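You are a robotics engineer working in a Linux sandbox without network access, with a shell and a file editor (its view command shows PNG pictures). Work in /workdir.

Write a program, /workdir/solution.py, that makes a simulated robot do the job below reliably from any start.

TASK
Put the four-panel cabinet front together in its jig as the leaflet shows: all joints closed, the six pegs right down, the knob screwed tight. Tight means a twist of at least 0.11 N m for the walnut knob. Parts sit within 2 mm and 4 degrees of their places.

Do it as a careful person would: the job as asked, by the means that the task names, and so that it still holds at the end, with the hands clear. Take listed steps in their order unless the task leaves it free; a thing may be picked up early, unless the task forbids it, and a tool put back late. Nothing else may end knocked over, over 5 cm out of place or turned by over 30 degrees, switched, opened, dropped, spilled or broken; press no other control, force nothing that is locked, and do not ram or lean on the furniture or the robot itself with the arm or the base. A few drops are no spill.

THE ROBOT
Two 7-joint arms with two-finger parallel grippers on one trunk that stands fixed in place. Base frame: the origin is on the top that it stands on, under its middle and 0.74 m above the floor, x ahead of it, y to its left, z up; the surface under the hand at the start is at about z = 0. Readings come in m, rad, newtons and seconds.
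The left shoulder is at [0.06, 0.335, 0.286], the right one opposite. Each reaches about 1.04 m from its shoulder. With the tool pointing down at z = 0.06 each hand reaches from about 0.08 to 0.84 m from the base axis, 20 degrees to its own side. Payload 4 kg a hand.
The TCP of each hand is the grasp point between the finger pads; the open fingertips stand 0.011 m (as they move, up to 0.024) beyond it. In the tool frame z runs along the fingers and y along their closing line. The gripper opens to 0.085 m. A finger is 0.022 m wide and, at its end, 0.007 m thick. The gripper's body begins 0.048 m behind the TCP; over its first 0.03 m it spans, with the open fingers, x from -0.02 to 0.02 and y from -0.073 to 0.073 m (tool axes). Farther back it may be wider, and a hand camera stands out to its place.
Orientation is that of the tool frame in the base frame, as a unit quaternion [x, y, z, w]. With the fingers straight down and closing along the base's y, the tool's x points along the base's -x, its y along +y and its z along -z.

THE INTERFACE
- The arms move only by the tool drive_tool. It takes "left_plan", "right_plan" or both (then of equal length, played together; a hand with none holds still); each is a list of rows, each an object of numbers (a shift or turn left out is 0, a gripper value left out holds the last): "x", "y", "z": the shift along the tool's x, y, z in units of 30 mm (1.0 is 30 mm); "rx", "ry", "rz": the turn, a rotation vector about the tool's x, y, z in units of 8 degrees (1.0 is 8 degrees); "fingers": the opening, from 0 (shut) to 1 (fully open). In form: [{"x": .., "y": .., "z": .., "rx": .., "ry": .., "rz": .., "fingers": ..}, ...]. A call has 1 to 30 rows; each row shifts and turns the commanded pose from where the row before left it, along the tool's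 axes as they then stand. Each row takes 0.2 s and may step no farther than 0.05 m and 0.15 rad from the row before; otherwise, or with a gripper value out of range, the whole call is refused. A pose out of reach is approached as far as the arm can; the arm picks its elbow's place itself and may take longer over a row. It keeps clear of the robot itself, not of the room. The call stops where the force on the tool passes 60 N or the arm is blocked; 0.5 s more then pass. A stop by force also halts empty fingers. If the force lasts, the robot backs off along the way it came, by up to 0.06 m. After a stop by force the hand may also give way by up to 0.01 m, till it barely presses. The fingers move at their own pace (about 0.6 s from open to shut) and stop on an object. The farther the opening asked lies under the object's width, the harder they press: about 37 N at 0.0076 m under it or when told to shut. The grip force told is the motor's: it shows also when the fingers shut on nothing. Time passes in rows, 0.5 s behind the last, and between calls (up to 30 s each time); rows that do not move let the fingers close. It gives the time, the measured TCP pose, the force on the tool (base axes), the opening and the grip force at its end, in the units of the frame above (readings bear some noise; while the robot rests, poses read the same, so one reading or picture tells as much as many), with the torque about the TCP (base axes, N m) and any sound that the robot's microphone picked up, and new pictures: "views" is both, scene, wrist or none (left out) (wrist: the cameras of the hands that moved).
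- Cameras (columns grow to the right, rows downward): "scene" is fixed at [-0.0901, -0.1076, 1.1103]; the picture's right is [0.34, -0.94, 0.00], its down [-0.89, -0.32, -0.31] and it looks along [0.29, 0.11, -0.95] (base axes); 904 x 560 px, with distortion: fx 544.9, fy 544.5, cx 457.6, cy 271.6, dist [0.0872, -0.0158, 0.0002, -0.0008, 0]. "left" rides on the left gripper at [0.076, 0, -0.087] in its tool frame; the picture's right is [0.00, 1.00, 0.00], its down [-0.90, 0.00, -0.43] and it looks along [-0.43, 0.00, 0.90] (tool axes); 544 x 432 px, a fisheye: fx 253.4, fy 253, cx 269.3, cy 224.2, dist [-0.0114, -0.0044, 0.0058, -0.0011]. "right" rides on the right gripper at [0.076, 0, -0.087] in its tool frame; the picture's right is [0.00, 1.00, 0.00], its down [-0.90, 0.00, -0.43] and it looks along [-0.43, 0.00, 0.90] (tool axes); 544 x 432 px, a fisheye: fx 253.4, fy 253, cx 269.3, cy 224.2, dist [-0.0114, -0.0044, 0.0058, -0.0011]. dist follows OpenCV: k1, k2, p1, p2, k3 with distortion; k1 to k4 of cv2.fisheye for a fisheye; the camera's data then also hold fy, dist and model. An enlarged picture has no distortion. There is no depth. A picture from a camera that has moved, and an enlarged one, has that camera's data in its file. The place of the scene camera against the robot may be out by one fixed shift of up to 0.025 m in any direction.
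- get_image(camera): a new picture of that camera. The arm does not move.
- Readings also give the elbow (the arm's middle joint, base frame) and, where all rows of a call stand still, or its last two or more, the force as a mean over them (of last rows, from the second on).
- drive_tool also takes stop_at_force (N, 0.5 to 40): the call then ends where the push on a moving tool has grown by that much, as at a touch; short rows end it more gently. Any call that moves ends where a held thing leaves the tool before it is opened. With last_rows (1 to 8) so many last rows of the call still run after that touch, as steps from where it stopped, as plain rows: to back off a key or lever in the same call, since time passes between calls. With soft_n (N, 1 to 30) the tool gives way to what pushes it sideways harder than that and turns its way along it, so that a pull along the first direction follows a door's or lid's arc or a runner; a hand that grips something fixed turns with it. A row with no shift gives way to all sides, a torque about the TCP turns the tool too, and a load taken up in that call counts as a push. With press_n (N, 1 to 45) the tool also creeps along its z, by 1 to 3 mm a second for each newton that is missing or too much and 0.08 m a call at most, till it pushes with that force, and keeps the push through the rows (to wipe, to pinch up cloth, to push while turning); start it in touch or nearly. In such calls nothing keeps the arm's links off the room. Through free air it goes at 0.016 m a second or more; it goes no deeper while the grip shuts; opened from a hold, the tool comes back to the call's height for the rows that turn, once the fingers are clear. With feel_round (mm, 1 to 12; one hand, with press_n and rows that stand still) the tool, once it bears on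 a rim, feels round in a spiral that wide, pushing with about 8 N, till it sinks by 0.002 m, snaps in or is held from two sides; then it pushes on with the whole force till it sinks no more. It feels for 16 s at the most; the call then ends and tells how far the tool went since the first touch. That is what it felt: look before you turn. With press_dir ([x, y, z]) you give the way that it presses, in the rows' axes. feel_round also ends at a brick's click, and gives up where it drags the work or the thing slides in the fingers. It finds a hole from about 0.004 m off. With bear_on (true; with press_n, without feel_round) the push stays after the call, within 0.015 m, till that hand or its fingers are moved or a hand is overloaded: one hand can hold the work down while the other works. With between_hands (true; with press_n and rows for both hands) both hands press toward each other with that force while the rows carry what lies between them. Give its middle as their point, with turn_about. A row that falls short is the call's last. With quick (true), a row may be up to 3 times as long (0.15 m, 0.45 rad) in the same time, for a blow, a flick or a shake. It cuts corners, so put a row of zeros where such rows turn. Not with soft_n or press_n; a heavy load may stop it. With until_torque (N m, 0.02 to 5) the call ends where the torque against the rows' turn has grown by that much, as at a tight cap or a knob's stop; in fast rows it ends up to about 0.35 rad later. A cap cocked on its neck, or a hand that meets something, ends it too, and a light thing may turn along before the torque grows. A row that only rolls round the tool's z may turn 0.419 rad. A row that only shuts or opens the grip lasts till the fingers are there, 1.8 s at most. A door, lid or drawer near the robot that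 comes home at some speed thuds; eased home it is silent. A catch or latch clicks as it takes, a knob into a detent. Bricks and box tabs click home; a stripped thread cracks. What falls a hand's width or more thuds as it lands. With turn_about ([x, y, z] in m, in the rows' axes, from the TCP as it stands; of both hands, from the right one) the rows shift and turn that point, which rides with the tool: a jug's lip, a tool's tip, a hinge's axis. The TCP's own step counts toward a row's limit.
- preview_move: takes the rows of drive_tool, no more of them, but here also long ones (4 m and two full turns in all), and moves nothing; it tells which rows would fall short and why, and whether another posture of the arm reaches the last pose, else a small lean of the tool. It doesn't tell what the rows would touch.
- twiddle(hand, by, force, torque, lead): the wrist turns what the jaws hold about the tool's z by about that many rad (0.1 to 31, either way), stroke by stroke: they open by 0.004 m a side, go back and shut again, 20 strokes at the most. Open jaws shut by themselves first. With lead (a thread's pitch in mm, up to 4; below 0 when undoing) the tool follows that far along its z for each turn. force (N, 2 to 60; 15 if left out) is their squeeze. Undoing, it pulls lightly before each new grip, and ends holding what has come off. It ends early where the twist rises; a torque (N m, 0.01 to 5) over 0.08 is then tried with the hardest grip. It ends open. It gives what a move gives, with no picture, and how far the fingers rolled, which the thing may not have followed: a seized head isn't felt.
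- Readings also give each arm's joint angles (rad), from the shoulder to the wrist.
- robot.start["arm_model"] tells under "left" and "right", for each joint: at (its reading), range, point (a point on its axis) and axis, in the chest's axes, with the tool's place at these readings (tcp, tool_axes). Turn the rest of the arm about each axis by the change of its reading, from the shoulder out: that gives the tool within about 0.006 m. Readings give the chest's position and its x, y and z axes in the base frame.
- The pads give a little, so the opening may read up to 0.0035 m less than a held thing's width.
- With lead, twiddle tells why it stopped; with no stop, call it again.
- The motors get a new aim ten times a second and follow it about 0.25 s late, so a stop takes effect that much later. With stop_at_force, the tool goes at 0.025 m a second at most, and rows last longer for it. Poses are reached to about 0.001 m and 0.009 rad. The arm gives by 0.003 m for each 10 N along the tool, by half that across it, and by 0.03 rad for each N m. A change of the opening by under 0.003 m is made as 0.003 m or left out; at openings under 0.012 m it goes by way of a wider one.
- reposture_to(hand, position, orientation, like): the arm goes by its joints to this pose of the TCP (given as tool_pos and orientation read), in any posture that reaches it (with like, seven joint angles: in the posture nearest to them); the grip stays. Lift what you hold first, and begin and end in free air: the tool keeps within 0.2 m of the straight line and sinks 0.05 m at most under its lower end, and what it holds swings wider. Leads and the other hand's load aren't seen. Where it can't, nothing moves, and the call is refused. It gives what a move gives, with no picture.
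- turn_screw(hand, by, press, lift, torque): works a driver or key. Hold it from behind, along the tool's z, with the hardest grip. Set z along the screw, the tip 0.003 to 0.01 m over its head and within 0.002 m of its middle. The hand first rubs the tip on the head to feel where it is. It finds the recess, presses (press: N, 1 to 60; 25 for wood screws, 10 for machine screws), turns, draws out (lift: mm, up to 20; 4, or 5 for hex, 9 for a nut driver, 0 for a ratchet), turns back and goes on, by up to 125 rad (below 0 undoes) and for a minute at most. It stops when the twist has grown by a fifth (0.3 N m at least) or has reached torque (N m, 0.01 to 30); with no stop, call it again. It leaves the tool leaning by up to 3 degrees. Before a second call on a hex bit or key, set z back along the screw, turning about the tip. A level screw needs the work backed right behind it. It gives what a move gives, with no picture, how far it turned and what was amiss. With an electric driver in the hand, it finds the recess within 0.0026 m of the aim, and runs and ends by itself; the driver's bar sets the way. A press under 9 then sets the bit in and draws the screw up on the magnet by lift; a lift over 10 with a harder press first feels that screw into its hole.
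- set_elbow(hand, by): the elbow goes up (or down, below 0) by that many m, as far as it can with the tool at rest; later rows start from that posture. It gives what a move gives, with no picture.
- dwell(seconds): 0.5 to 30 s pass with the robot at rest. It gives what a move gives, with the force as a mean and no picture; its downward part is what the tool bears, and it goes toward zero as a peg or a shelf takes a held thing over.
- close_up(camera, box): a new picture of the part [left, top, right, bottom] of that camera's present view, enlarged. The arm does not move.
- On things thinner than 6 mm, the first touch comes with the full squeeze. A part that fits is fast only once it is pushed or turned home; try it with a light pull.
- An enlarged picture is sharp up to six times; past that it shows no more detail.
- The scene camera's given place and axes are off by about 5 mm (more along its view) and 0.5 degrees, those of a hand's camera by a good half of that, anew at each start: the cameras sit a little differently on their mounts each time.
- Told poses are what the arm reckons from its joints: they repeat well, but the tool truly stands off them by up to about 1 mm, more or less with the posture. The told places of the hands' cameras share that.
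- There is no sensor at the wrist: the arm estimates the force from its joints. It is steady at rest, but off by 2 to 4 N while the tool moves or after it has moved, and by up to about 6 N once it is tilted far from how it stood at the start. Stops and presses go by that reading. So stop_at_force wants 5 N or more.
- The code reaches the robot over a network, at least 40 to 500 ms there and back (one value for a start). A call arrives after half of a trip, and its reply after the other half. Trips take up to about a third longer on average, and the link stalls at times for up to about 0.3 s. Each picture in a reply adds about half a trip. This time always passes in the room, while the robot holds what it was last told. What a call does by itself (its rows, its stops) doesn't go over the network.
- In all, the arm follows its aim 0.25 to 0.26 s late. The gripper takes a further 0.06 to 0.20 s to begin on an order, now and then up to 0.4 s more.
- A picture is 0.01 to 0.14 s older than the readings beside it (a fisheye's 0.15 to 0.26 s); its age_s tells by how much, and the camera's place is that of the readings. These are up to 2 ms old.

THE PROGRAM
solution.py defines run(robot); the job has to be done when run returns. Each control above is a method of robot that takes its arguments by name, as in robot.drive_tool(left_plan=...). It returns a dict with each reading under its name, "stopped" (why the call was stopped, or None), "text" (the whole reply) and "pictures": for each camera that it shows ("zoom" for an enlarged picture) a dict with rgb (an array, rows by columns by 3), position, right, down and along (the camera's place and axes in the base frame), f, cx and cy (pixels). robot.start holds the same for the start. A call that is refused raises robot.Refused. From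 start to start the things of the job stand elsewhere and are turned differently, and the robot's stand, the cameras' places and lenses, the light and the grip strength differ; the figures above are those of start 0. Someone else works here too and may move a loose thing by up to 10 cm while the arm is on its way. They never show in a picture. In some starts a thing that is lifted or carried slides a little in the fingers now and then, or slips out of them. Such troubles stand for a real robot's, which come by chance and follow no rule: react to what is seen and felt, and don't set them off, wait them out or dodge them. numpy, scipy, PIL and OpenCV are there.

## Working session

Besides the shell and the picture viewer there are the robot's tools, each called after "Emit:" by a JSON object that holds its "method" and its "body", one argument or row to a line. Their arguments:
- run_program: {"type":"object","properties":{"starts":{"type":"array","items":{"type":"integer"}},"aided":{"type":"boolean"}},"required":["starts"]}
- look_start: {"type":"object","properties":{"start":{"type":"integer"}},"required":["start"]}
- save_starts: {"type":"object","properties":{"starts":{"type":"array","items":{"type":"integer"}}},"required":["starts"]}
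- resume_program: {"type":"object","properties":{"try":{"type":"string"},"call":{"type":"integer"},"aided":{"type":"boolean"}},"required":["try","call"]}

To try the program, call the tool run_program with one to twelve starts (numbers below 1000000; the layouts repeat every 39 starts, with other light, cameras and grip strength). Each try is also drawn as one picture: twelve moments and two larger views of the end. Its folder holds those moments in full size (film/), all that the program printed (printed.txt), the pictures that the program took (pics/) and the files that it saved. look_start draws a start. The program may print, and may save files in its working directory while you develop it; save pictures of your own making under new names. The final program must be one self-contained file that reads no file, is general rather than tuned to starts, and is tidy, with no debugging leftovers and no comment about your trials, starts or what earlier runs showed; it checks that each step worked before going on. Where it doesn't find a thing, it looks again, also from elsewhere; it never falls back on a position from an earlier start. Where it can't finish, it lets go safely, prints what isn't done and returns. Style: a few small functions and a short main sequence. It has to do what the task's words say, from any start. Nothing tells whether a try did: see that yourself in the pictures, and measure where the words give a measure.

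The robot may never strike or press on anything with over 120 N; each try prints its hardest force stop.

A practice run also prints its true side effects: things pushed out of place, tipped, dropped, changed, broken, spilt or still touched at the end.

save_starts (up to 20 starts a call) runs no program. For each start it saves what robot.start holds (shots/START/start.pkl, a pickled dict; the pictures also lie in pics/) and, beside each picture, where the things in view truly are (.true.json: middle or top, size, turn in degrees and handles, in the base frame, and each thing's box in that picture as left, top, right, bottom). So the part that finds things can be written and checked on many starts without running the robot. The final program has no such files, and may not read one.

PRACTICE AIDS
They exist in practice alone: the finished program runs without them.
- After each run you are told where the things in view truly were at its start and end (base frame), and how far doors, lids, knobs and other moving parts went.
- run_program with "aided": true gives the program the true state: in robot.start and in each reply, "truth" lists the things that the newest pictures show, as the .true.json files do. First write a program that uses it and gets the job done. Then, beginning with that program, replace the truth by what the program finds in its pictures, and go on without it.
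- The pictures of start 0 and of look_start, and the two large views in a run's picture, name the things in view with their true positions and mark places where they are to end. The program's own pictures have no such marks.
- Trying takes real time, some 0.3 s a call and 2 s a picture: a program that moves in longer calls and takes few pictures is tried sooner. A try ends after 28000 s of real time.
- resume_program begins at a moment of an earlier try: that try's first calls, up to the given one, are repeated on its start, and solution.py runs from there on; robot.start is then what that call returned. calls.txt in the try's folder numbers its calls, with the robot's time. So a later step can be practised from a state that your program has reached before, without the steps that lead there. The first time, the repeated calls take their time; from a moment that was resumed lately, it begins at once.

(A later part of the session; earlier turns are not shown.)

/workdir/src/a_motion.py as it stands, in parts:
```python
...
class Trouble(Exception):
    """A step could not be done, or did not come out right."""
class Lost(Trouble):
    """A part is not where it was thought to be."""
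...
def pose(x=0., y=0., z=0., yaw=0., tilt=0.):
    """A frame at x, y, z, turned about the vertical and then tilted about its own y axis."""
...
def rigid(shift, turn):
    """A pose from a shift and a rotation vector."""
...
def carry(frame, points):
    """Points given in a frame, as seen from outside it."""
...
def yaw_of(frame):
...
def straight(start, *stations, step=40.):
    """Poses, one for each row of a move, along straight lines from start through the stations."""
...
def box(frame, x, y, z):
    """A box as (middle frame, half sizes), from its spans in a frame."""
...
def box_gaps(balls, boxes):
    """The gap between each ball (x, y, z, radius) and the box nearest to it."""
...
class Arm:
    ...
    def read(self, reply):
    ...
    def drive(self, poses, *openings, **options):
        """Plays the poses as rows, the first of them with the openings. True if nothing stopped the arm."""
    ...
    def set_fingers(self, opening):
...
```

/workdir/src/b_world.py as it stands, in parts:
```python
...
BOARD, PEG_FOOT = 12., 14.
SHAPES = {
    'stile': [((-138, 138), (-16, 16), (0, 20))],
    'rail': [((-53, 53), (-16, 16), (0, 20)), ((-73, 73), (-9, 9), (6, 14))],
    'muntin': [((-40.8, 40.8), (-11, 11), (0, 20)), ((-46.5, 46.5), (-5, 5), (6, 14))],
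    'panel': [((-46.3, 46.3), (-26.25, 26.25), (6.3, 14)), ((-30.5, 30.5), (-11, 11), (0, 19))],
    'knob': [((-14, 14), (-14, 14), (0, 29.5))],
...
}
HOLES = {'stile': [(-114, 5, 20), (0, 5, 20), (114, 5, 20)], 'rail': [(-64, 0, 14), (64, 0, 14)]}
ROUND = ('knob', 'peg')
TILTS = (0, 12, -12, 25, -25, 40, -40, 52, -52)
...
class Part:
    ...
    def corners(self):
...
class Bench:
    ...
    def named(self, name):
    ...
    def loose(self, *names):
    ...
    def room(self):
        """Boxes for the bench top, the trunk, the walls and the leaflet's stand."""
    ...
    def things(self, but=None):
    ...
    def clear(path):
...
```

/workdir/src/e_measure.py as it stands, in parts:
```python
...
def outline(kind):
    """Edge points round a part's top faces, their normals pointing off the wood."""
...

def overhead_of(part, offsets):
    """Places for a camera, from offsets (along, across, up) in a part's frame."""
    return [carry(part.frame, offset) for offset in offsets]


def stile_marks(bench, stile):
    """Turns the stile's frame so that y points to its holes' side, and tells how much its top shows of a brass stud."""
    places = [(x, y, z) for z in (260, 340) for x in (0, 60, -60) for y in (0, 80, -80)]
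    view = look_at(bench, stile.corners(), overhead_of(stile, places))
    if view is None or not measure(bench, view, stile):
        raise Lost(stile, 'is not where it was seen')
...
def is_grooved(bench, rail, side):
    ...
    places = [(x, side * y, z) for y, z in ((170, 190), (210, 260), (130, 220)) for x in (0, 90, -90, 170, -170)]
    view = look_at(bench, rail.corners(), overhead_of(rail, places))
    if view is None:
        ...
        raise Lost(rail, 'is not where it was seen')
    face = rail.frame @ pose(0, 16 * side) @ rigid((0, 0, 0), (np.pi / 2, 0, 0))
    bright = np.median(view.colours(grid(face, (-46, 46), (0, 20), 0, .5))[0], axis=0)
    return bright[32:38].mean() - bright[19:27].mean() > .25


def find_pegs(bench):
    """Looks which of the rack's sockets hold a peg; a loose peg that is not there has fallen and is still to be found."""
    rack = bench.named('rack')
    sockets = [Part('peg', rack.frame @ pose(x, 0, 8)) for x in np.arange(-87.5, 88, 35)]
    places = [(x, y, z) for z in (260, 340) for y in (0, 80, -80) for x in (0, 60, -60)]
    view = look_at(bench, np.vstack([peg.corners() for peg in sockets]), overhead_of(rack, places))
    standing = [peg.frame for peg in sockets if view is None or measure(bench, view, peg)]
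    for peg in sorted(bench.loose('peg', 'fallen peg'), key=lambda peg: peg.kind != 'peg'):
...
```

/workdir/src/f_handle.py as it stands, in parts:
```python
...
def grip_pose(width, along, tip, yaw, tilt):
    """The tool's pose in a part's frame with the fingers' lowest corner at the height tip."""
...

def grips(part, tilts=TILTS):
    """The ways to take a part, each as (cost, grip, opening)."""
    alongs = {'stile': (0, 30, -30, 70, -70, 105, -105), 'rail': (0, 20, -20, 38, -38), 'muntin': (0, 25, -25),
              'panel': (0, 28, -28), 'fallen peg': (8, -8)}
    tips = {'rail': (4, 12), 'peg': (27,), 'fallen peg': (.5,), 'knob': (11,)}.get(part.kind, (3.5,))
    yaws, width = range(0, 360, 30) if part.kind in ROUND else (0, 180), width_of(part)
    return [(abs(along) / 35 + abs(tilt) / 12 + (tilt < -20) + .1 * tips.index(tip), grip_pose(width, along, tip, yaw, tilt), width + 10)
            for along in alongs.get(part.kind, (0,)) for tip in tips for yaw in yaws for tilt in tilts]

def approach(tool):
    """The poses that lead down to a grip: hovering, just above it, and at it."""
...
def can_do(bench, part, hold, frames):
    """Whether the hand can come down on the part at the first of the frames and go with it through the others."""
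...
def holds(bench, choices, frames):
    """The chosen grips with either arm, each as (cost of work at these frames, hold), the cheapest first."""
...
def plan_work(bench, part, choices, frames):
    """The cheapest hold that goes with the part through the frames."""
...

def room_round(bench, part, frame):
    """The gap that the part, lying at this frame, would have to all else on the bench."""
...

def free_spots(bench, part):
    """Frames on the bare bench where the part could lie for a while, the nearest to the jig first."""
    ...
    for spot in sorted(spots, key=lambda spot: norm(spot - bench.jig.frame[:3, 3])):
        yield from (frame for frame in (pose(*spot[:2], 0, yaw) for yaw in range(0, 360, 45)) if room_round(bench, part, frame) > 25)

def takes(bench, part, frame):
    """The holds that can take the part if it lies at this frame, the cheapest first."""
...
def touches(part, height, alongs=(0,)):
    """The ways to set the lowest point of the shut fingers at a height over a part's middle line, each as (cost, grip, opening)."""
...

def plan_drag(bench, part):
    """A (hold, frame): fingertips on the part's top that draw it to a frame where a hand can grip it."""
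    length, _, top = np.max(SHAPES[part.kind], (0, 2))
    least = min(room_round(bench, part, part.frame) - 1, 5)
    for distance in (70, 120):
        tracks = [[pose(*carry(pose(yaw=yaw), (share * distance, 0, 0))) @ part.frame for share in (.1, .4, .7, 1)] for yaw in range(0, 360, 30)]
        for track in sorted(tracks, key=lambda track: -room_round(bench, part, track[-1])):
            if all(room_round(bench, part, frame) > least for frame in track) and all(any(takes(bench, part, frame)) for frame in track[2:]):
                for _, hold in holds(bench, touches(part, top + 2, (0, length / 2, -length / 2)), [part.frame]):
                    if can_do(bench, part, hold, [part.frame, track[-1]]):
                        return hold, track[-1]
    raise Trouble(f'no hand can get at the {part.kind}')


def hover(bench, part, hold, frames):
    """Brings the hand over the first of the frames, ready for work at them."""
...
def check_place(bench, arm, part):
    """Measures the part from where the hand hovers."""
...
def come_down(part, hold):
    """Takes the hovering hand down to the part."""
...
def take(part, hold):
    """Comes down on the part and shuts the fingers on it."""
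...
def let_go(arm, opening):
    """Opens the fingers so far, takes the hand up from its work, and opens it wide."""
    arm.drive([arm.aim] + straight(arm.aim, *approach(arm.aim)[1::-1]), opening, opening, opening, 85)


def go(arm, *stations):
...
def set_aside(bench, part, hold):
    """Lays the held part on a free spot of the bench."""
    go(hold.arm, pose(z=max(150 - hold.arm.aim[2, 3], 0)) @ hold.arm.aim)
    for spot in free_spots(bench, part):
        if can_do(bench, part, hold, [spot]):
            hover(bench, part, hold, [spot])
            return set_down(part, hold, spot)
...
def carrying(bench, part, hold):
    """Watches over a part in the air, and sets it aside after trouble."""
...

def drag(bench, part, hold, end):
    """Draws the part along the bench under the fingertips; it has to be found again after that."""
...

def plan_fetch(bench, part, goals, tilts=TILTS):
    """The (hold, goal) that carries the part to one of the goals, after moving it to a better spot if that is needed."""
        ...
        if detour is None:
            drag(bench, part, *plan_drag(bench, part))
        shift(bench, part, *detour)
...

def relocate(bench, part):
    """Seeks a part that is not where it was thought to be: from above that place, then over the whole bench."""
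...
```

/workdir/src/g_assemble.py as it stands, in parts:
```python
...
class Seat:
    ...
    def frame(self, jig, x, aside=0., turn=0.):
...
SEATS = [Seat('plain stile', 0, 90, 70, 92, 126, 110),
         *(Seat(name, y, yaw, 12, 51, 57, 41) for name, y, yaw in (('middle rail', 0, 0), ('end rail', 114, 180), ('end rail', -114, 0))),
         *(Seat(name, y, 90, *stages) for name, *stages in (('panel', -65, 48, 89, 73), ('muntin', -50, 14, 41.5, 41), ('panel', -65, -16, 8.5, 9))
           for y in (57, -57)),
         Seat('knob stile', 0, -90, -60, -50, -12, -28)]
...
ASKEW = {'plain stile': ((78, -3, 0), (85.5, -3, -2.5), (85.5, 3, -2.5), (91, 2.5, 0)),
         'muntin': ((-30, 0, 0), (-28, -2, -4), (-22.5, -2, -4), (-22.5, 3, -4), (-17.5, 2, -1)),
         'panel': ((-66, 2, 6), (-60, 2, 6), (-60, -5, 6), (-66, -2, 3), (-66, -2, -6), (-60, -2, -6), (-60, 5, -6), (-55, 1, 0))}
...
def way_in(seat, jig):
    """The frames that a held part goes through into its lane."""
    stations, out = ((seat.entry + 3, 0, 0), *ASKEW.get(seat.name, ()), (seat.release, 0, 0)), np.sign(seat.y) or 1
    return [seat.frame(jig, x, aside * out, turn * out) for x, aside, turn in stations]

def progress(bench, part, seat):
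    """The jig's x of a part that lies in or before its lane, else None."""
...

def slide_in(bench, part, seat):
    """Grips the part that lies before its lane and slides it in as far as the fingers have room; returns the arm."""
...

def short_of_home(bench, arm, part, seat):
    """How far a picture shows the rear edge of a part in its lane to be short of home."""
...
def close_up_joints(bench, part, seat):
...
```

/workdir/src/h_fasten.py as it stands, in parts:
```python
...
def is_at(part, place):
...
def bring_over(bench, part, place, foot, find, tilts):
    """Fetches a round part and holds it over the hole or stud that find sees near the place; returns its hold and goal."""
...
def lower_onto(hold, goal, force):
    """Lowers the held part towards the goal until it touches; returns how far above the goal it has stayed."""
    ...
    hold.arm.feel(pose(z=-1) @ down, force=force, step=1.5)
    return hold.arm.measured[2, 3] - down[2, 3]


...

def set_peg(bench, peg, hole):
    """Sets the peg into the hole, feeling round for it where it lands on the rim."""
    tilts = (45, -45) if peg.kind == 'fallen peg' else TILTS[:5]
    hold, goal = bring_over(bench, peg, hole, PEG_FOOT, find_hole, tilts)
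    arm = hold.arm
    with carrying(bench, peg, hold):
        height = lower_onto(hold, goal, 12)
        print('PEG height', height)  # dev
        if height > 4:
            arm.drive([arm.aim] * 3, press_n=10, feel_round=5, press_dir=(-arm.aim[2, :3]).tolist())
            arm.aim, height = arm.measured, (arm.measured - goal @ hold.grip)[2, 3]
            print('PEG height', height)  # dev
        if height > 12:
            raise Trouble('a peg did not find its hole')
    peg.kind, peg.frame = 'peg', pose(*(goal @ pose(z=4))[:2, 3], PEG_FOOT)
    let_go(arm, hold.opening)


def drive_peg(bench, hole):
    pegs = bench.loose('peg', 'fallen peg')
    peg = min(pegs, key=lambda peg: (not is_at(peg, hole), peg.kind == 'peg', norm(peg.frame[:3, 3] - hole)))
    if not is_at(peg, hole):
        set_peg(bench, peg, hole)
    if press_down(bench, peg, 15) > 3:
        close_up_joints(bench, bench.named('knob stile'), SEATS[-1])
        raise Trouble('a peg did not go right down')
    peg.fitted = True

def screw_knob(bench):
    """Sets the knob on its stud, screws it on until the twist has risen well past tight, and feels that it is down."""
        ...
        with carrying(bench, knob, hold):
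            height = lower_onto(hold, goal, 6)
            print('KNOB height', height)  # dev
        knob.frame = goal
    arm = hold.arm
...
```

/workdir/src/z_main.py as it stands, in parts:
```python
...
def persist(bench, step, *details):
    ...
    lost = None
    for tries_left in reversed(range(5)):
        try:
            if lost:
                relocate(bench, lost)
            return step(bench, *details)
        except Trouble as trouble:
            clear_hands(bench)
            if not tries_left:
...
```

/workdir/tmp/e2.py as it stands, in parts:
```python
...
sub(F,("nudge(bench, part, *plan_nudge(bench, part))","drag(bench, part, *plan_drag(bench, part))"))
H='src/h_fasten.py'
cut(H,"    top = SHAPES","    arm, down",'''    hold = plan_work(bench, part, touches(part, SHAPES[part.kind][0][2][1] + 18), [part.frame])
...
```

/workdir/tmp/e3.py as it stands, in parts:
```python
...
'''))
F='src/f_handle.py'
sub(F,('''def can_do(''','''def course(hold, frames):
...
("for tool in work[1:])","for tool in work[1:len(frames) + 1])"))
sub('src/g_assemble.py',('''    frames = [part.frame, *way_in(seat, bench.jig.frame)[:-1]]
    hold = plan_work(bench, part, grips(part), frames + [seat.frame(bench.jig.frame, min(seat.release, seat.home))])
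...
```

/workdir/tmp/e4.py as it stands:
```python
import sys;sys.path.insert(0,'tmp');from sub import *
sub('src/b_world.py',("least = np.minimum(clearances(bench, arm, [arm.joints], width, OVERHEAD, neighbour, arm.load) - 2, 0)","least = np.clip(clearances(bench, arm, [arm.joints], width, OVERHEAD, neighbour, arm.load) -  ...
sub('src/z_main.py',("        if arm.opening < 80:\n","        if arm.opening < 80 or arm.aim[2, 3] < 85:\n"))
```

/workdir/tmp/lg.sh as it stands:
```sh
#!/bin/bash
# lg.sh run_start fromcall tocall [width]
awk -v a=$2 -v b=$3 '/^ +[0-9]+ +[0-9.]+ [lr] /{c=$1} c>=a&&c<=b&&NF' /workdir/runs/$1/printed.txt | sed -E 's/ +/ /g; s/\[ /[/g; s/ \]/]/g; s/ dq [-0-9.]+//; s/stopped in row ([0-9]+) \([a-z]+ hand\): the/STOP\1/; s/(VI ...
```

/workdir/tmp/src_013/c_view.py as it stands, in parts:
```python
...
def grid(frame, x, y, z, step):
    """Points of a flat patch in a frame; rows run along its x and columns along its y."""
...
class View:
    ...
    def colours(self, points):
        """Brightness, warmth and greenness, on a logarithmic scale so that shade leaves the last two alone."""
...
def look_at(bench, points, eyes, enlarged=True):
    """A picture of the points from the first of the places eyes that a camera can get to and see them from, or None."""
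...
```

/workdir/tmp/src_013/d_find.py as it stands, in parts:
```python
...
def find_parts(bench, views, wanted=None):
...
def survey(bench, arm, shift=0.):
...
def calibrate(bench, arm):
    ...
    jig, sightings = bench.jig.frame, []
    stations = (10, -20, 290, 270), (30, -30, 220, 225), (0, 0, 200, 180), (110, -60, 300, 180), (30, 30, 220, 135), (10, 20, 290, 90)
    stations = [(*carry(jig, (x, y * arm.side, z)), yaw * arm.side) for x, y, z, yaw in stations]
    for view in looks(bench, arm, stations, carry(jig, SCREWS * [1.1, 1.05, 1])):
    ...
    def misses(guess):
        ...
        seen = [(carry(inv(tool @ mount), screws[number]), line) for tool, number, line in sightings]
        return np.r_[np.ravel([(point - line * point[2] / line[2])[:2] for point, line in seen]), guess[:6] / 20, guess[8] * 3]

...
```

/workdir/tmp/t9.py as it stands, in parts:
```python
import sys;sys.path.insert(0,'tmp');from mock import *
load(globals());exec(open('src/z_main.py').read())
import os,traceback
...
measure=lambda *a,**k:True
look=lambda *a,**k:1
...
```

```bash
cd /workdir && grep -h "fingers 0.0" runs/01[34]_start*/printed.txt | sed 's/.* w \([0-9.]*\) .*/\1/' | sort -n | uniq -c | awk '{printf "%s×%s ",$2,$1}'; echo; tmp/lg.sh 014_start71 220 290 170 | grep -v " move \|come_down\|let_go\| go " | tail -32; tmp/lg.sh 014_start49 293 340 170 | grep  "VIEW\|MEASURE" 
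```

```text
0.0×1 7.9×6 8.0×46 20.1×2 21.5×4 21.6×24 21.7×2 21.8×3 21.9×1 22.0×8 22.1×6 27.2×1 27.5×5 27.6×3 27.9×1 28.0×1 28.1×1 31.5×7 31.6×11 31.7×5 31.9×23 32.0×47 32.1×28 32.4×1 52.3×9 52.4×43 52.5×15 52.6×8 52.7×3 52.8×20 52.9×5 53.8×1 
 VIEW 49 check_place
 MEASURE v49 muntin True moved [-4.74 -1.29] -0.7 jig [-149.22 -407.15] 11.5 | muntin bar off [0.26 -2.29] 0.3 z [0.0, 0.02] tilt 0
 225 432.4 r fingers 0.0 err [0.05 0.23 -0.24] w 21.9 F [0.1 -1.2 1.9] 
 SOUND None clock: 436.2 | left_tool_pos: [0.3808, 0.559, 0.4008] | left_orientation: [0.93, 0.296, 0.206, -0.068] | left_force: [0.1, 0.9, -1.2] | left_ft_torque: [-0.04
the muntin slipped out of the fingers; trying again
 VIEW 50 look_at
 VIEW 51 check_place
 MEASURE v51 muntin True moved [-2.15 -2.04] -0.2 jig [14.62 -224.23] 76.0 | muntin bar off [0.85 -1.04] 0.8 z [0.0, 0.022] tilt 90
 235 448.1 r fingers 0.0 err [0.55 0.14 -0.22] w 20.1 F [-0.5 -1.8 1.3] 
 239 454.2 r feel set_down n 5 to [260.9 -104.6 39.3] err [0.08 -0.25 0.18] [3. -0. -3.] w 20.1 F [-1.1 -2. 0.5] 
 VIEW 52 check_place
 MEASURE v52 muntin False moved [0. 0.] 0.0 jig [-50. -57.] 90.0 | muntin bar off [-1.08 -0.55] -0.2 z [0.012, 0.034] tilt 90
the muntin is not where it was thought to be; trying again
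 VIEW 53 look_at
 VIEW 54 check_place
 MEASURE v54 muntin False moved [0. 0.] 0.0 jig [-49.92 -57.45] 92.2 | muntin bar off [-1. -1.] 2.0 z [0.012, 0.034] tilt 90
the muntin is not where it was thought to be; trying again
 VIEW 55 look_at
 VIEW 56 check_place
 MEASURE v56 muntin True moved [2.43 -0.42] -1.0 jig [-47.49 -57.86] 91.2 | muntin bar off [1.43 -1.42] 1.0 z [0.012, 0.034] tilt 90
 252 469.0 r fingers 0.0 err [-0.03 0.52 -0.02] w 20.1 F [-1. -1.8 1.3] 
 253 472.4 r feel slide_in n14 to [295.4 -107.6 39.3] err [-0.57 0.32 -0.02] [1. -1. -0.] w 20.1 F [-1.9 -0.8 0.3] 
 254 473.9 r fingers 24.1 err [-0.57 0.32 -0.12] w 24.0 F [-0.8 -1.1 0.4] 
 255 475.3 r feel slide_in n 7 to [326.8 -105.2 39.3] err [-27.85 -1.97 -0.12] [-0. 6. 13.] w 24.9 F [-3.8 0. 2.7] STOP4 force on the tool changed
SLID muntin [-14.02 -58.62 11.88]
the muntin caught on its way in; trying again
 VIEW 57 check_place
 MEASURE v57 muntin False moved [0. 0.] 0.0 jig [-12.07 -59.5] 91.7 | muntin bar off [2.85 -1.2] 1.5 z [0.012, 0.034] tilt 90
Not done, because the muntin is not where it was thought to be. Not fitted: knob stile, muntin, panel, panel, knob, peg, peg, peg, peg, peg, peg.
END clock 477.2 calls 257 cpu 17.964751358
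 VIEW 61 check_place
 MEASURE v61 panel False moved [0. 0.] 0.0 jig [1.58 -173.67] 164.1 | raised panel off [3. 2.] 175.0 z [-0.004, 0.041] tilt 33
 VIEW 62 look_at
 VIEW 63 check_place
 MEASURE v63 panel False moved [0. 0.] 0.0 jig [1.58 -173.67] 168.1 | raised panel off [3. 2.] 179.0 z [-0.004, 0.041] tilt 33
 VIEW 64 look_at
 VIEW 65 check_place
 MEASURE v65 panel False moved [0. 0.] 0.0 jig [1.58 -173.67] 168.1 | raised panel off [3. 2.] 179.0 z [-0.004, 0.041] tilt 33
 VIEW 66 look_at
 VIEW 67 check_place
 MEASURE v67 panel False moved [0. 0.] 0.0 jig [1.58 -173.67] 168.1 | raised panel off [3. 2.] 179.0 z [-0.004, 0.041] tilt 33
 VIEW 68 look_at
 VIEW 69 check_place
 MEASURE v69 panel False moved [0. 0.] 0.0 jig [1.58 -173.67] 168.1 | raised panel off [3. 2.] 179.0 z [-0.004, 0.041] tilt 33
```

```bash
cd /workdir && python3 tmp/vw.py tmp/a.jpg 014_start71:49,51,52,56 014_start49:61,62
```

```text
(no output)
```

View /workdir/tmp/a.jpg

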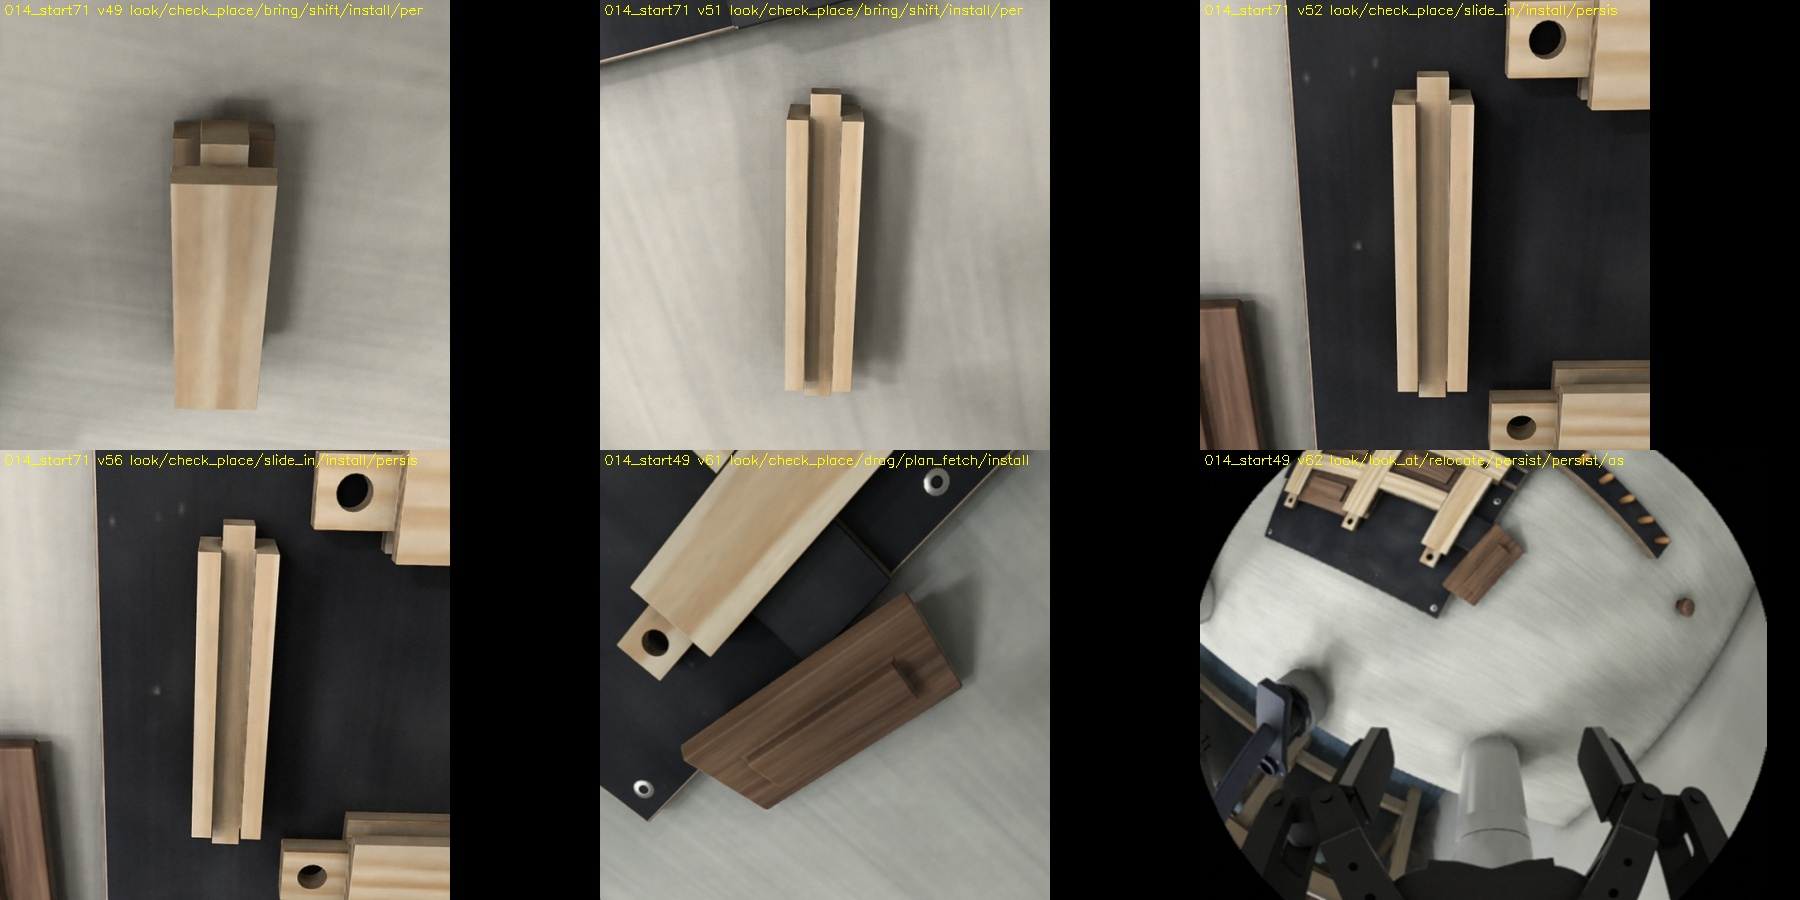

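```bash
cd /workdir && rm -rf tmp/src_014 && cp -r src tmp/src_014 && cat > tmp/e1.py <<'EOF'
import sys;sys.path.insert(0,'tmp');from sub import *
sub('src/d_find.py',
("""    stations = (10, -20, 290, 270), (30, -30, 220, 225), (0, 0, 200, 180), (110, -60, 300, 180), (30, 30, 220, 135), (10, 20, 290, 90)
""","""    stations = [(10, -20, 290, 270), (30, -30, 220, 225), (90, -130, 300, 180), (0, 0, 200, 180),
                (90, 130, 300, 180), (30, 30, 220, 135), (10, 20, 290, 90)]
"""),
("guess[:6] / 20, guess[8] * 3]","guess[:3] / 5, guess[3:6] * 2, guess[8] * 3]"))
sub('src/b_world.py',
("""HOLES = {""","""SHAPES.update({'fallen ' + kind: [(x, np.subtract(z, 10), np.add(y, SHAPES[kind][0][1][1])) for x, y, z in SHAPES[kind]]
               for kind in ('stile', 'rail', 'muntin')})
HOLES = {"""))
sub('src/e_measure.py',
("""def overhead_of(part, offsets):
    \"\"\"Places for a camera, from offsets (along, across, up) in a part's frame.\"\"\"
    return [carry(part.frame, offset) for offset in offsets]
""","""def look_down_on(bench, part, enlarged=True):
    \"\"\"A picture of the part from above, or None.\"\"\"
    eyes = [(x, y, z) for z in (260, 340) for y in (0, 80, -80) for x in (0, 60, -60)]
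    return look_at(bench, part.corners(), carry(part.frame, eyes), enlarged)


def shows_groove(view, face):
    \"\"\"Whether a dark band runs along a face 20 mm wide, given as a frame on its edge.\"\"\"
    bright = np.median(view.colours(grid(face, (-38, 38), (0, 20), 0, .5))[0], axis=0)
    print('BAND', bright[32:38].mean() - bright[19:27].mean())  # dev
    return bright[32:38].mean() - bright[19:27].mean() > .2
"""),
("""    places = [(x, y, z) for z in (260, 340) for x in (0, 60, -60) for y in (0, 80, -80)]
    view = look_at(bench, stile.corners(), overhead_of(stile, places))
""","""    view = look_down_on(bench, stile)
"""),
("overhead_of(rail, places)","carry(rail.frame, places)"),
("""    face = rail.frame @ pose(0, 16 * side) @ rigid((0, 0, 0), (np.pi / 2, 0, 0))
    bright = np.median(view.colours(grid(face, (-46, 46), (0, 20), 0, .5))[0], axis=0)
    return bright[32:38].mean() - bright[19:27].mean() > .25
""","""    return shows_groove(view, rail.frame @ rigid((0, 16 * side, 0), (np.pi / 2, 0, 0)))
"""),
("""    sockets = [Part('peg', rack.frame @ pose(x, 0, 8)) for x in np.arange(-87.5, 88, 35)]
    places = [(x, y, z) for z in (260, 340) for y in (0, 80, -80) for x in (0, 60, -60)]
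    view = look_at(bench, np.vstack([peg.corners() for peg in sockets]), overhead_of(rack, places))
""","""    view = look_down_on(bench, rack, False)
    if view:
        find_parts(bench, [view], rack)
        view = look(bench, view.arm, carry(rack.frame, [(-100, 0, 50), (100, 0, 50)]))
    sockets = [Part('peg', rack.frame @ pose(x, 0, 8)) for x in np.arange(-87.5, 88, 35)]
"""))
cut('src/f_handle.py','def room_round','def free_spots','''def gaps_round(bench, part, frame):
    """The gaps that points round the foot of the part, lying at this frame, would have to all else on the bench."""
    boxes = bench.things(but=part) + bench.room()[1:] + [box(pose(*arm.shoulder[:2]), (-45, 45), (-45, 45), (0, 300)) for arm in bench.arms]
    edge = carry(frame, outline(part.kind)[:, :3] * [1, 1, 0] + [0, 0, 6])
    return box_gaps(np.c_[edge, np.zeros(len(edge))], boxes)


''')
cut('src/f_handle.py','def plan_drag','def hover','''def plan_drag(bench, part):
    """A (hold, frame): fingertips on the part's top that draw it away from other things, to where a hand can grip it."""
    length, _, top = np.max(SHAPES[part.kind], (0, 2))
    for distance in (70, 120):
        tracks = [[pose(*carry(pose(yaw=yaw), (share * distance, 0, 0))) @ part.frame for share in (0, .1, .4, .7, 1)] for yaw in range(0, 360, 30)]
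        for track in sorted(tracks, key=lambda track: -gaps_round(bench, part, track[-1]).min()):
            crowding = [np.sum(gaps_round(bench, part, frame) < 5) for frame in track]
            if max(np.diff(crowding)) <= 0 == crowding[-1] and all(any(takes(bench, part, frame)) for frame in track[3:]):
                for _, hold in holds(bench, touches(part, top + 2, (0, length / 2, -length / 2)), [part.frame]):
                    if can_do(bench, part, hold, [part.frame, track[-1]]):
                        return hold, track[-1]
    raise Trouble(f'no hand can get at the {part.kind}')


''')
sub('src/f_handle.py',
("if room_round(bench, part, frame) > 25)","if gaps_round(bench, part, frame).min() > 25)"),
("""'fallen peg': (.5,), 'knob': (11,)}""","""'knob': (11,), 'fallen peg': (.5,),
            'fallen stile': (17,), 'fallen rail': (17,), 'fallen muntin': (14,)}"""),
("""    arm.drive([arm.aim] + straight(arm.aim, *approach(arm.aim)[1::-1]), opening, opening, opening, 85)
""","""    way_up = approach(arm.aim)[1::-1]
    for _ in range(2):
        if arm.drive([arm.aim] + straight(arm.aim, *way_up), opening, opening, opening, 85):
            return
"""),
("""    \"\"\"Lays the held part on a free spot of the bench.\"\"\"
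""","""    \"\"\"Puts the held part back, or else on a free spot of the bench.\"\"\"
"""),
("""    for spot in free_spots(bench, part):
        if can_do(bench, part, hold, [spot]):
            hover""","""    for spot in itertools.chain([part.frame], free_spots(bench, part)):
        if can_do(bench, part, hold, [spot]):
            hover"""))
cut('src/f_handle.py','def drag(','def plan_fetch','''def drag(bench, part):
    """Draws the part along under the fingertips, feeling for its top, as it may lean; it has to be found again after that."""
    hold, end = plan_drag(bench, part)
    arm, step = hold.arm, (end - part.frame)[:2, 3]
    hover(bench, part, hold, [part.frame, end])
    measure(bench, look(bench, arm, part.corners()), part)
    arm.set_fingers(0)
    arm.feel(*approach(pose(z=-7) @ part.frame @ hold.grip)[1:], force=10)
    arm.feel(*(pose(*share * step, -3) @ arm.aim for share in (0, 1)), force=30)
    let_go(arm, 0)
    part.frame = end
    raise Lost(part, 'had to be drawn clear')


''')
sub('src/f_handle.py',("drag(bench, part, *plan_drag(bench, part))","drag(bench, part)"))
cut('src/f_handle.py','def relocate',None,'')
open('src/f_handle.py','w').write(open('src/f_handle.py').read().rstrip()+'\n') if 0 else None
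s=open('src/f_handle.py').read().rstrip()+'\n';open('src/f_handle.py','w').write(s)
open('src/f_recover.py','w').write('''

# ---------------------------------------------------------------- what has fallen or was moved

def relocate(bench, part):
    """Seeks a part that is not where it was thought to be: from above that place, then over the whole bench."""
    place = part.frame[:3, 3]
    near = look_at(bench, place[None], [place + (x, y, 340) for x, y in ((0, 0), (80, 0), (80, 100), (80, -100))], False)
    views = [near] if near else []
    if part.kind == 'peg':
        find_parts(bench, views, bench.named('rack'))
        find_pegs(bench)
    for shift in (0, 50, None):
        missing = find_parts(bench, views, part) if views else [part]
        if not missing:
            return
        if shift is not None:
            views += [view for arm in bench.arms for view in survey(bench, arm, shift)]
    raise Trouble(f'a {missing[0].kind} is not to be found')


def roll_over(bench, bar):
    """Tips a bar that lies on its side over its lower edge, so far that it falls flat when let go, if there is room for that."""
    for side in (1, -1):
        track = [bar.frame @ rigid((0, 10 * side, 0), (-side * angle, 0, 0)) @ pose(y=-10 * side) for angle in np.linspace(0, .92, 5)]
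        hold = next((hold for hold in takes(bench, bar, bar.frame) if can_do(bench, bar, hold, track)), None)
        if hold and gaps_round(bench, bar, bar.frame @ pose(y=35 * side)).min() > 5:
            hover(bench, bar, hold, track)
            check_place(bench, hold.arm, bar)
            moved = bar.frame @ inv(track[0])
            take(bar, hold)
            hold.arm.feel(*(moved @ frame @ hold.grip for frame in track[1:]), force=20)
            let_go(hold.arm, hold.opening - 4)
            go(hold.arm, pose(z=60) @ hold.arm.aim)
            raise Lost(bar, 'had to be rolled over')


def lay_flat(bench, part):
    """Looks closely at a part that was found again: on its side it is rolled over, leaning on something it is drawn clear."""
    view, kind = look_down_on(bench, part), part.kind
    if view is None or measure(bench, view, part) and not (kind == 'muntin' and shows_groove(view, part.frame @ pose(0, -10, 22))):
        return
    try:
        part.kind = 'fallen ' + kind
        if part.kind in SHAPES and measure(bench, view, part):
            roll_over(bench, part)
    finally:
        part.kind = kind
    drag(bench, part)
''')
cut('src/g_assemble.py','def slide_in','def short_of_home','''def advance(hold, seat, goal, force):
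    """Moves the hand along the lane towards the x of goal; what sticks early is worked from side to side."""
    arm = hold.arm

    def reached():
        return (inv(arm.jig) @ arm.measured @ inv(hold.grip))[0, 3]

    def feel(*stations):
        return arm.feel(*(seat.frame(arm.jig, *station) @ hold.grip for station in stations), force=force, step=3)

    if not feel((goal, 0)) and reached() < min(goal, seat.home) - 5:
        print('WIGGLE at', reached())  # dev
        feel(*((reached() + ahead, aside) for ahead, aside in ((2, 0), (3, -3.5), (4, 3.5), (5, 0))), (goal, 0))
    return reached()


def slide_in(bench, part, seat):
    """Grips the part that lies before its lane and slides it in as far as the fingers have room; returns the arm."""
    floats = part.kind not in HOLES
    frames = [part.frame, *way_in(seat, bench.jig.frame), seat.frame(bench.jig.frame, min(seat.release, seat.home))]
    hold = plan_work(bench, part, grips(part, alongs=(0,) * floats), frames)
    arm = hold.arm
    hover(bench, part, hold, frames)
    check_place(bench, arm, part)
    take(part, hold)
    if arm.feel(*(frame @ hold.grip for frame in way_in(seat, arm.jig)), force=15, step=3):
        if floats:
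            # Only when it lies loose on the board is its tongue level with the grooves.
            arm.set_fingers(arm.opening + 4)
        advance(hold, seat, seat.release, 16)
    reached = arm.measured @ inv(hold.grip)
    part.frame = pose(*reached[:2, 3], BOARD, yaw_of(reached))
    let_go(arm, hold.opening)
    print('SLID', seat.name, (inv(arm.jig) @ reached)[:3, 3])  # dev
    if (progress(bench, part, seat) or seat.entry) < min(seat.release, seat.home) - 5:
        raise Trouble(f'the {seat.name} caught on its way in')
    return arm


def push_home(bench, part, seat):
    """Pushes the part along its lane with shut fingers; returns the arm."""
    back = np.max(SHAPES[part.kind], (0, 2))[int(part.kind != 'rail')] + (11.5 if part.kind in ('panel', 'rail') else 12.3)
    pushes = [(abs(tilt) / 12, inv(pose(yaw=seat.yaw)) @ pose(-back) @ grip_pose(0, 0, 3.5, yaw, tilt), 0)
              for yaw in (90, -90) for tilt in TILTS[:5]]
    start = progress(bench, part, seat) - 8
    frames = [seat.frame(bench.jig.frame, x) for x in (start, seat.home)]
    hold = plan_work(bench, part, pushes, frames)
    arm = hold.arm
    hover(bench, part, hold, frames)
    part.frame = seat.frame(arm.jig, start)
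    come_down(part, hold)
    reached = advance(hold, seat, seat.push, 20)
    print('PUSH', seat.name, 'reached', round(reached - seat.home, 2))  # dev
    part.frame = seat.frame(arm.jig, min(reached, seat.home))
    back_off = seat.frame(arm.jig, reached - 4) @ hold.grip
    arm.drive(straight(arm.aim, back_off, pose(z=26) @ back_off, pose(35) @ approach(back_off)[0]), 0, 0, 0, 85)
    return arm


''')
sub('src/g_assemble.py',
("""    \"\"\"The frames that a held part goes through into its lane.\"\"\"
    stations, out = ((seat.entry + 3, 0, 0), *ASKEW.get(seat.name, ()), (seat.release, 0, 0)), np.sign(seat.y) or 1
""","""    \"\"\"The frames that a held part goes through into the mouth of its lane.\"\"\"
    stations, out = ((seat.entry + 3, 0, 0), *ASKEW.get(seat.name, ())), np.sign(seat.y) or 1
"""))
sub('src/f_handle.py',
("""def grips(part, tilts=TILTS):
    \"\"\"The ways to take a part, each as (cost, grip, opening).\"\"\"
    alongs = {'stile': (0, 30, -30, 70, -70, 105, -105), 'rail': (0, 20, -20, 38, -38), 'muntin': (0, 25, -25),
              'panel': (0, 28, -28), 'fallen peg': (8, -8)}
""","""def grips(part, tilts=TILTS, alongs=()):
    \"\"\"The ways to take a part, each as (cost, grip, opening).\"\"\"
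    alongs = alongs or {'stile': (0, 30, -30, 70, -70, 105, -105), 'rail': (0, 20, -20, 38, -38), 'muntin': (0, 25, -25),
                        'panel': (0, 28, -28), 'fallen peg': (8, -8)}.get(part.kind, (0,))
"""),
("for along in alongs.get(part.kind, (0,)) for tip","for along in alongs for tip"))
cut('src/h_fasten.py','def set_peg','def screw_knob','''def set_peg(bench, peg, hole):
    """Sets the peg into the hole, trying all round where it lands on the rim. False, and it is put back, if it sinks nowhere."""
    tilts = (45, -45) if peg.kind == 'fallen peg' else TILTS[:5]
    hold, goal = bring_over(bench, peg, hole, PEG_FOOT, find_hole, tilts)
    with carrying(bench, peg, hold):
        for offset in (0, 0), (3, 0), (-3, 0), (0, 3), (0, -3):
            if lower_onto(hold, pose(*offset) @ goal, 12) < 8:
                break
        else:
            set_aside(bench, peg, hold)
            return False
    peg.kind, peg.frame = 'peg', pose(*(goal @ pose(z=4))[:2, 3], PEG_FOOT)
    let_go(hold.arm, hold.opening)
    return True


def drive_peg(bench, hole):
    pegs = bench.loose('peg', 'fallen peg')
    peg = min(pegs, key=lambda peg: (not is_at(peg, hole), peg.kind == 'peg', norm(peg.frame[:3, 3] - hole)))
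    if not (is_at(peg, hole) or set_peg(bench, peg, hole)) or press_down(bench, peg, 15) > 3:
        close_up_joints(bench, bench.named('knob stile'), SEATS[-1])
        raise Trouble('a peg did not go right down')
    peg.fitted = True


''')
sub('src/h_fasten.py',("""    return hold.arm.measured[2, 3] - down[2, 3]
""","""    print('LOWERED', hold.arm.measured[2, 3] - down[2, 3])  # dev
    return hold.arm.measured[2, 3] - down[2, 3]
"""),("""            height = lower_onto(hold, goal, 6)
            print('KNOB height', height)  # dev
""","""            lower_onto(hold, goal, 6)
"""))
sub('src/z_main.py',("reversed(range(5))","reversed(range(9))"),
("""                relocate(bench, lost)
""","""                relocate(bench, lost)
                if 'peg' not in lost.kind:
                    lay_flat(bench, lost)
"""))
EOF
python3 tmp/e1.py && ./mk.sh dev_log.py && cat tmp/t9.py && grep -n "fallen peg" src/*.py | cut -c1-140
```

```text
1581 solution.py
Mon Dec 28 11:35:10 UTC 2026
import sys;sys.path.insert(0,'tmp');from mock import *
load(globals());exec(open('src/z_main.py').read())
import os,traceback
VERB=0
J=pickle.load(open('tmp/jigs.pkl','rb'))
measure=lambda *a,**k:True
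look=lambda *a,**k:1
find_hole=lambda v,p,*a:p
find_stud=lambda v,p:(p,1)
short_of_home=lambda b,a,p,s:setattr(p,'frame',s.frame(b.jig.frame,s.home)) or 0
def progress(b,p,s,f=progress): return f(b,p,s) if f(b,p,s) is not None else (s.home if p.kind=='rail' and abs((inv(b.jig.frame)@p.frame)[:2,3]-(51,s.y)).max()<2 else None)
def take(part,hold):
    come_down(part,hold);hold.arm.set_fingers(width_of(part))
_print=print
def print(*a,**k):
    if not isinstance(a[0],str) or a[0] not in('PUSH','LANE','SLID','FOUND','PEG height','TOP','KNOB height'): _print(*a,**k)
_pd=plan_detour;ND=[]
def plan_detour(b,p,*a):
    ND.append(p.kind);return _pd(b,p,*a)
_press=press_down
def press_down(b,p,f):
    try: _press(b,p,f)
    except Lost: pass
    return 0
def tw(s,**k): s.clock+=190;return dict(s.reply(),stopped='rose to the torque')
Mock.twiddle=tw
def persist(b,step,*a):
    try: return step(b,*a)
    except Lost as e:
        if 'drawn' not in str(e): raise
        print('  nudged to',e.part.frame[:2,3]);return step(b,*a)
def setup(s):
    robot=Mock(s,globals());bench=Bench(robot,[Arm(robot,n) for n in('left','right')])
    bench.jig=Part('jig',J[s]);bench.leaflet=J[s,'L']
    for a in bench.arms:a.jig=J[s]
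    if os.path.exists(f'tmp/lay/{s}.pkl'):
        st=pickle.load(open(f'tmp/lay/{s}.pkl','rb'));bench.parts=[Part(**p) for p in st['parts']];bench.leaflet=st['leaflet'];return robot,bench
    T=true_parts(s,globals())
    for p in T: p.name={'double-grooved rail':'middle rail'}.get(p.name,p.name) if p.kind in('stile','rail') else ''
    for p in T:
        if p.kind=='stile': p.frame=p.frame@pose(yaw=180)
    P=np.array([p.frame[:3,3] for p in T if p.kind=='peg']);u=np.linalg.svd(P-P.mean(0))[2][0];u*=np.sign(u[1]);t=P@u;a=P[np.argmax(t)]
    rack=Part('rack',pose(*(a-87.5*u)[:2],0,np.degrees(np.arctan2(u[1],u[0]))))
    bench.parts=[p for p in T if p.kind!='peg']+[rack]+[Part('peg',rack.frame@pose(x,0,8)) for x in np.arange(-87.5,88,35)]
    k=Part('knob',pose());bench.parts.append(k);k.frame=next(f for f in free_spots(bench,k) if f[1,3]<J[s][1,3]-350 and f[0,3]>330)
    return robot,bench
if __name__=='__main__':
  for s in map(int,sys.argv[1:]) if sys.argv[1:] else range(39):
    t=time.time();robot,bench=setup(s);ND.clear()
    try:
        park(bench,bench.arms[0]);park(bench,bench.arms[1])
        for p in bench.parts:
            if p.kind=='stile': f=p.frame;look=lambda *a,**k:View.__new__(View);View.colours=lambda s,p:np.zeros((3,1));stile_marks(bench,p);p.frame=f
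        assemble(bench)
    except Trouble as e: print('   FAIL',e,[f.name for f in traceback.extract_tb(e.__traceback__)],sum(p.fitted for p in bench.parts))
    print(s,J[s][:2,3].round(),'clock',round(robot.clock),'calls',robot.calls,'rep',robot.rep,round(robot.reptime),'detours',ND,'cpu',round(time.time()-t,1),flush=True)
src/b_world.py:13:    'fallen peg': [((-21, 21), (-4, 4), (0, 6))],
src/d_find.py:7:            'fallen peg': 'wood'}
src/e_measure.py:29:    others = [b for other in bench.parts if other is not part and other.kind not in ('rack', 'peg', 'fallen peg') for b 
src/e_measure.py:135:    for peg in sorted(bench.loose('peg', 'fallen peg'), key=lambda peg: peg.kind != 'peg'):
src/e_measure.py:136:        peg.kind, peg.frame = ('peg', standing.pop()) if standing else ('fallen peg', None if peg.kind == 'peg' else pe
src/f_handle.py:25:                        'panel': (0, 28, -28), 'fallen peg': (8, -8)}.get(part.kind, (0,))
src/f_handle.py:26:    tips = {'rail': (4, 12), 'peg': (27,), 'knob': (11,), 'fallen peg': (.5,),
src/f_handle.py:190:        part.kind, part.frame = {'peg': 'fallen peg'}.get(part.kind, part.kind), pose(*arm.measured[:2, 3])
src/h_fasten.py:6:    """Frames that stand a round part at a place, turned any way; for a fallen peg, on either end."""
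src/h_fasten.py:7:    ends = [pose(0, 0, 21, 0, tilt) @ pose(z=-4) for tilt in (90, -90)] if part.kind == 'fallen peg' else [pose()]
src/h_fasten.py:51:    tilts = (45, -45) if peg.kind == 'fallen peg' else TILTS[:5]
src/h_fasten.py:66:    pegs = bench.loose('peg', 'fallen peg')
src/z_main.py:20:    if bench.loose('fallen peg'):
```

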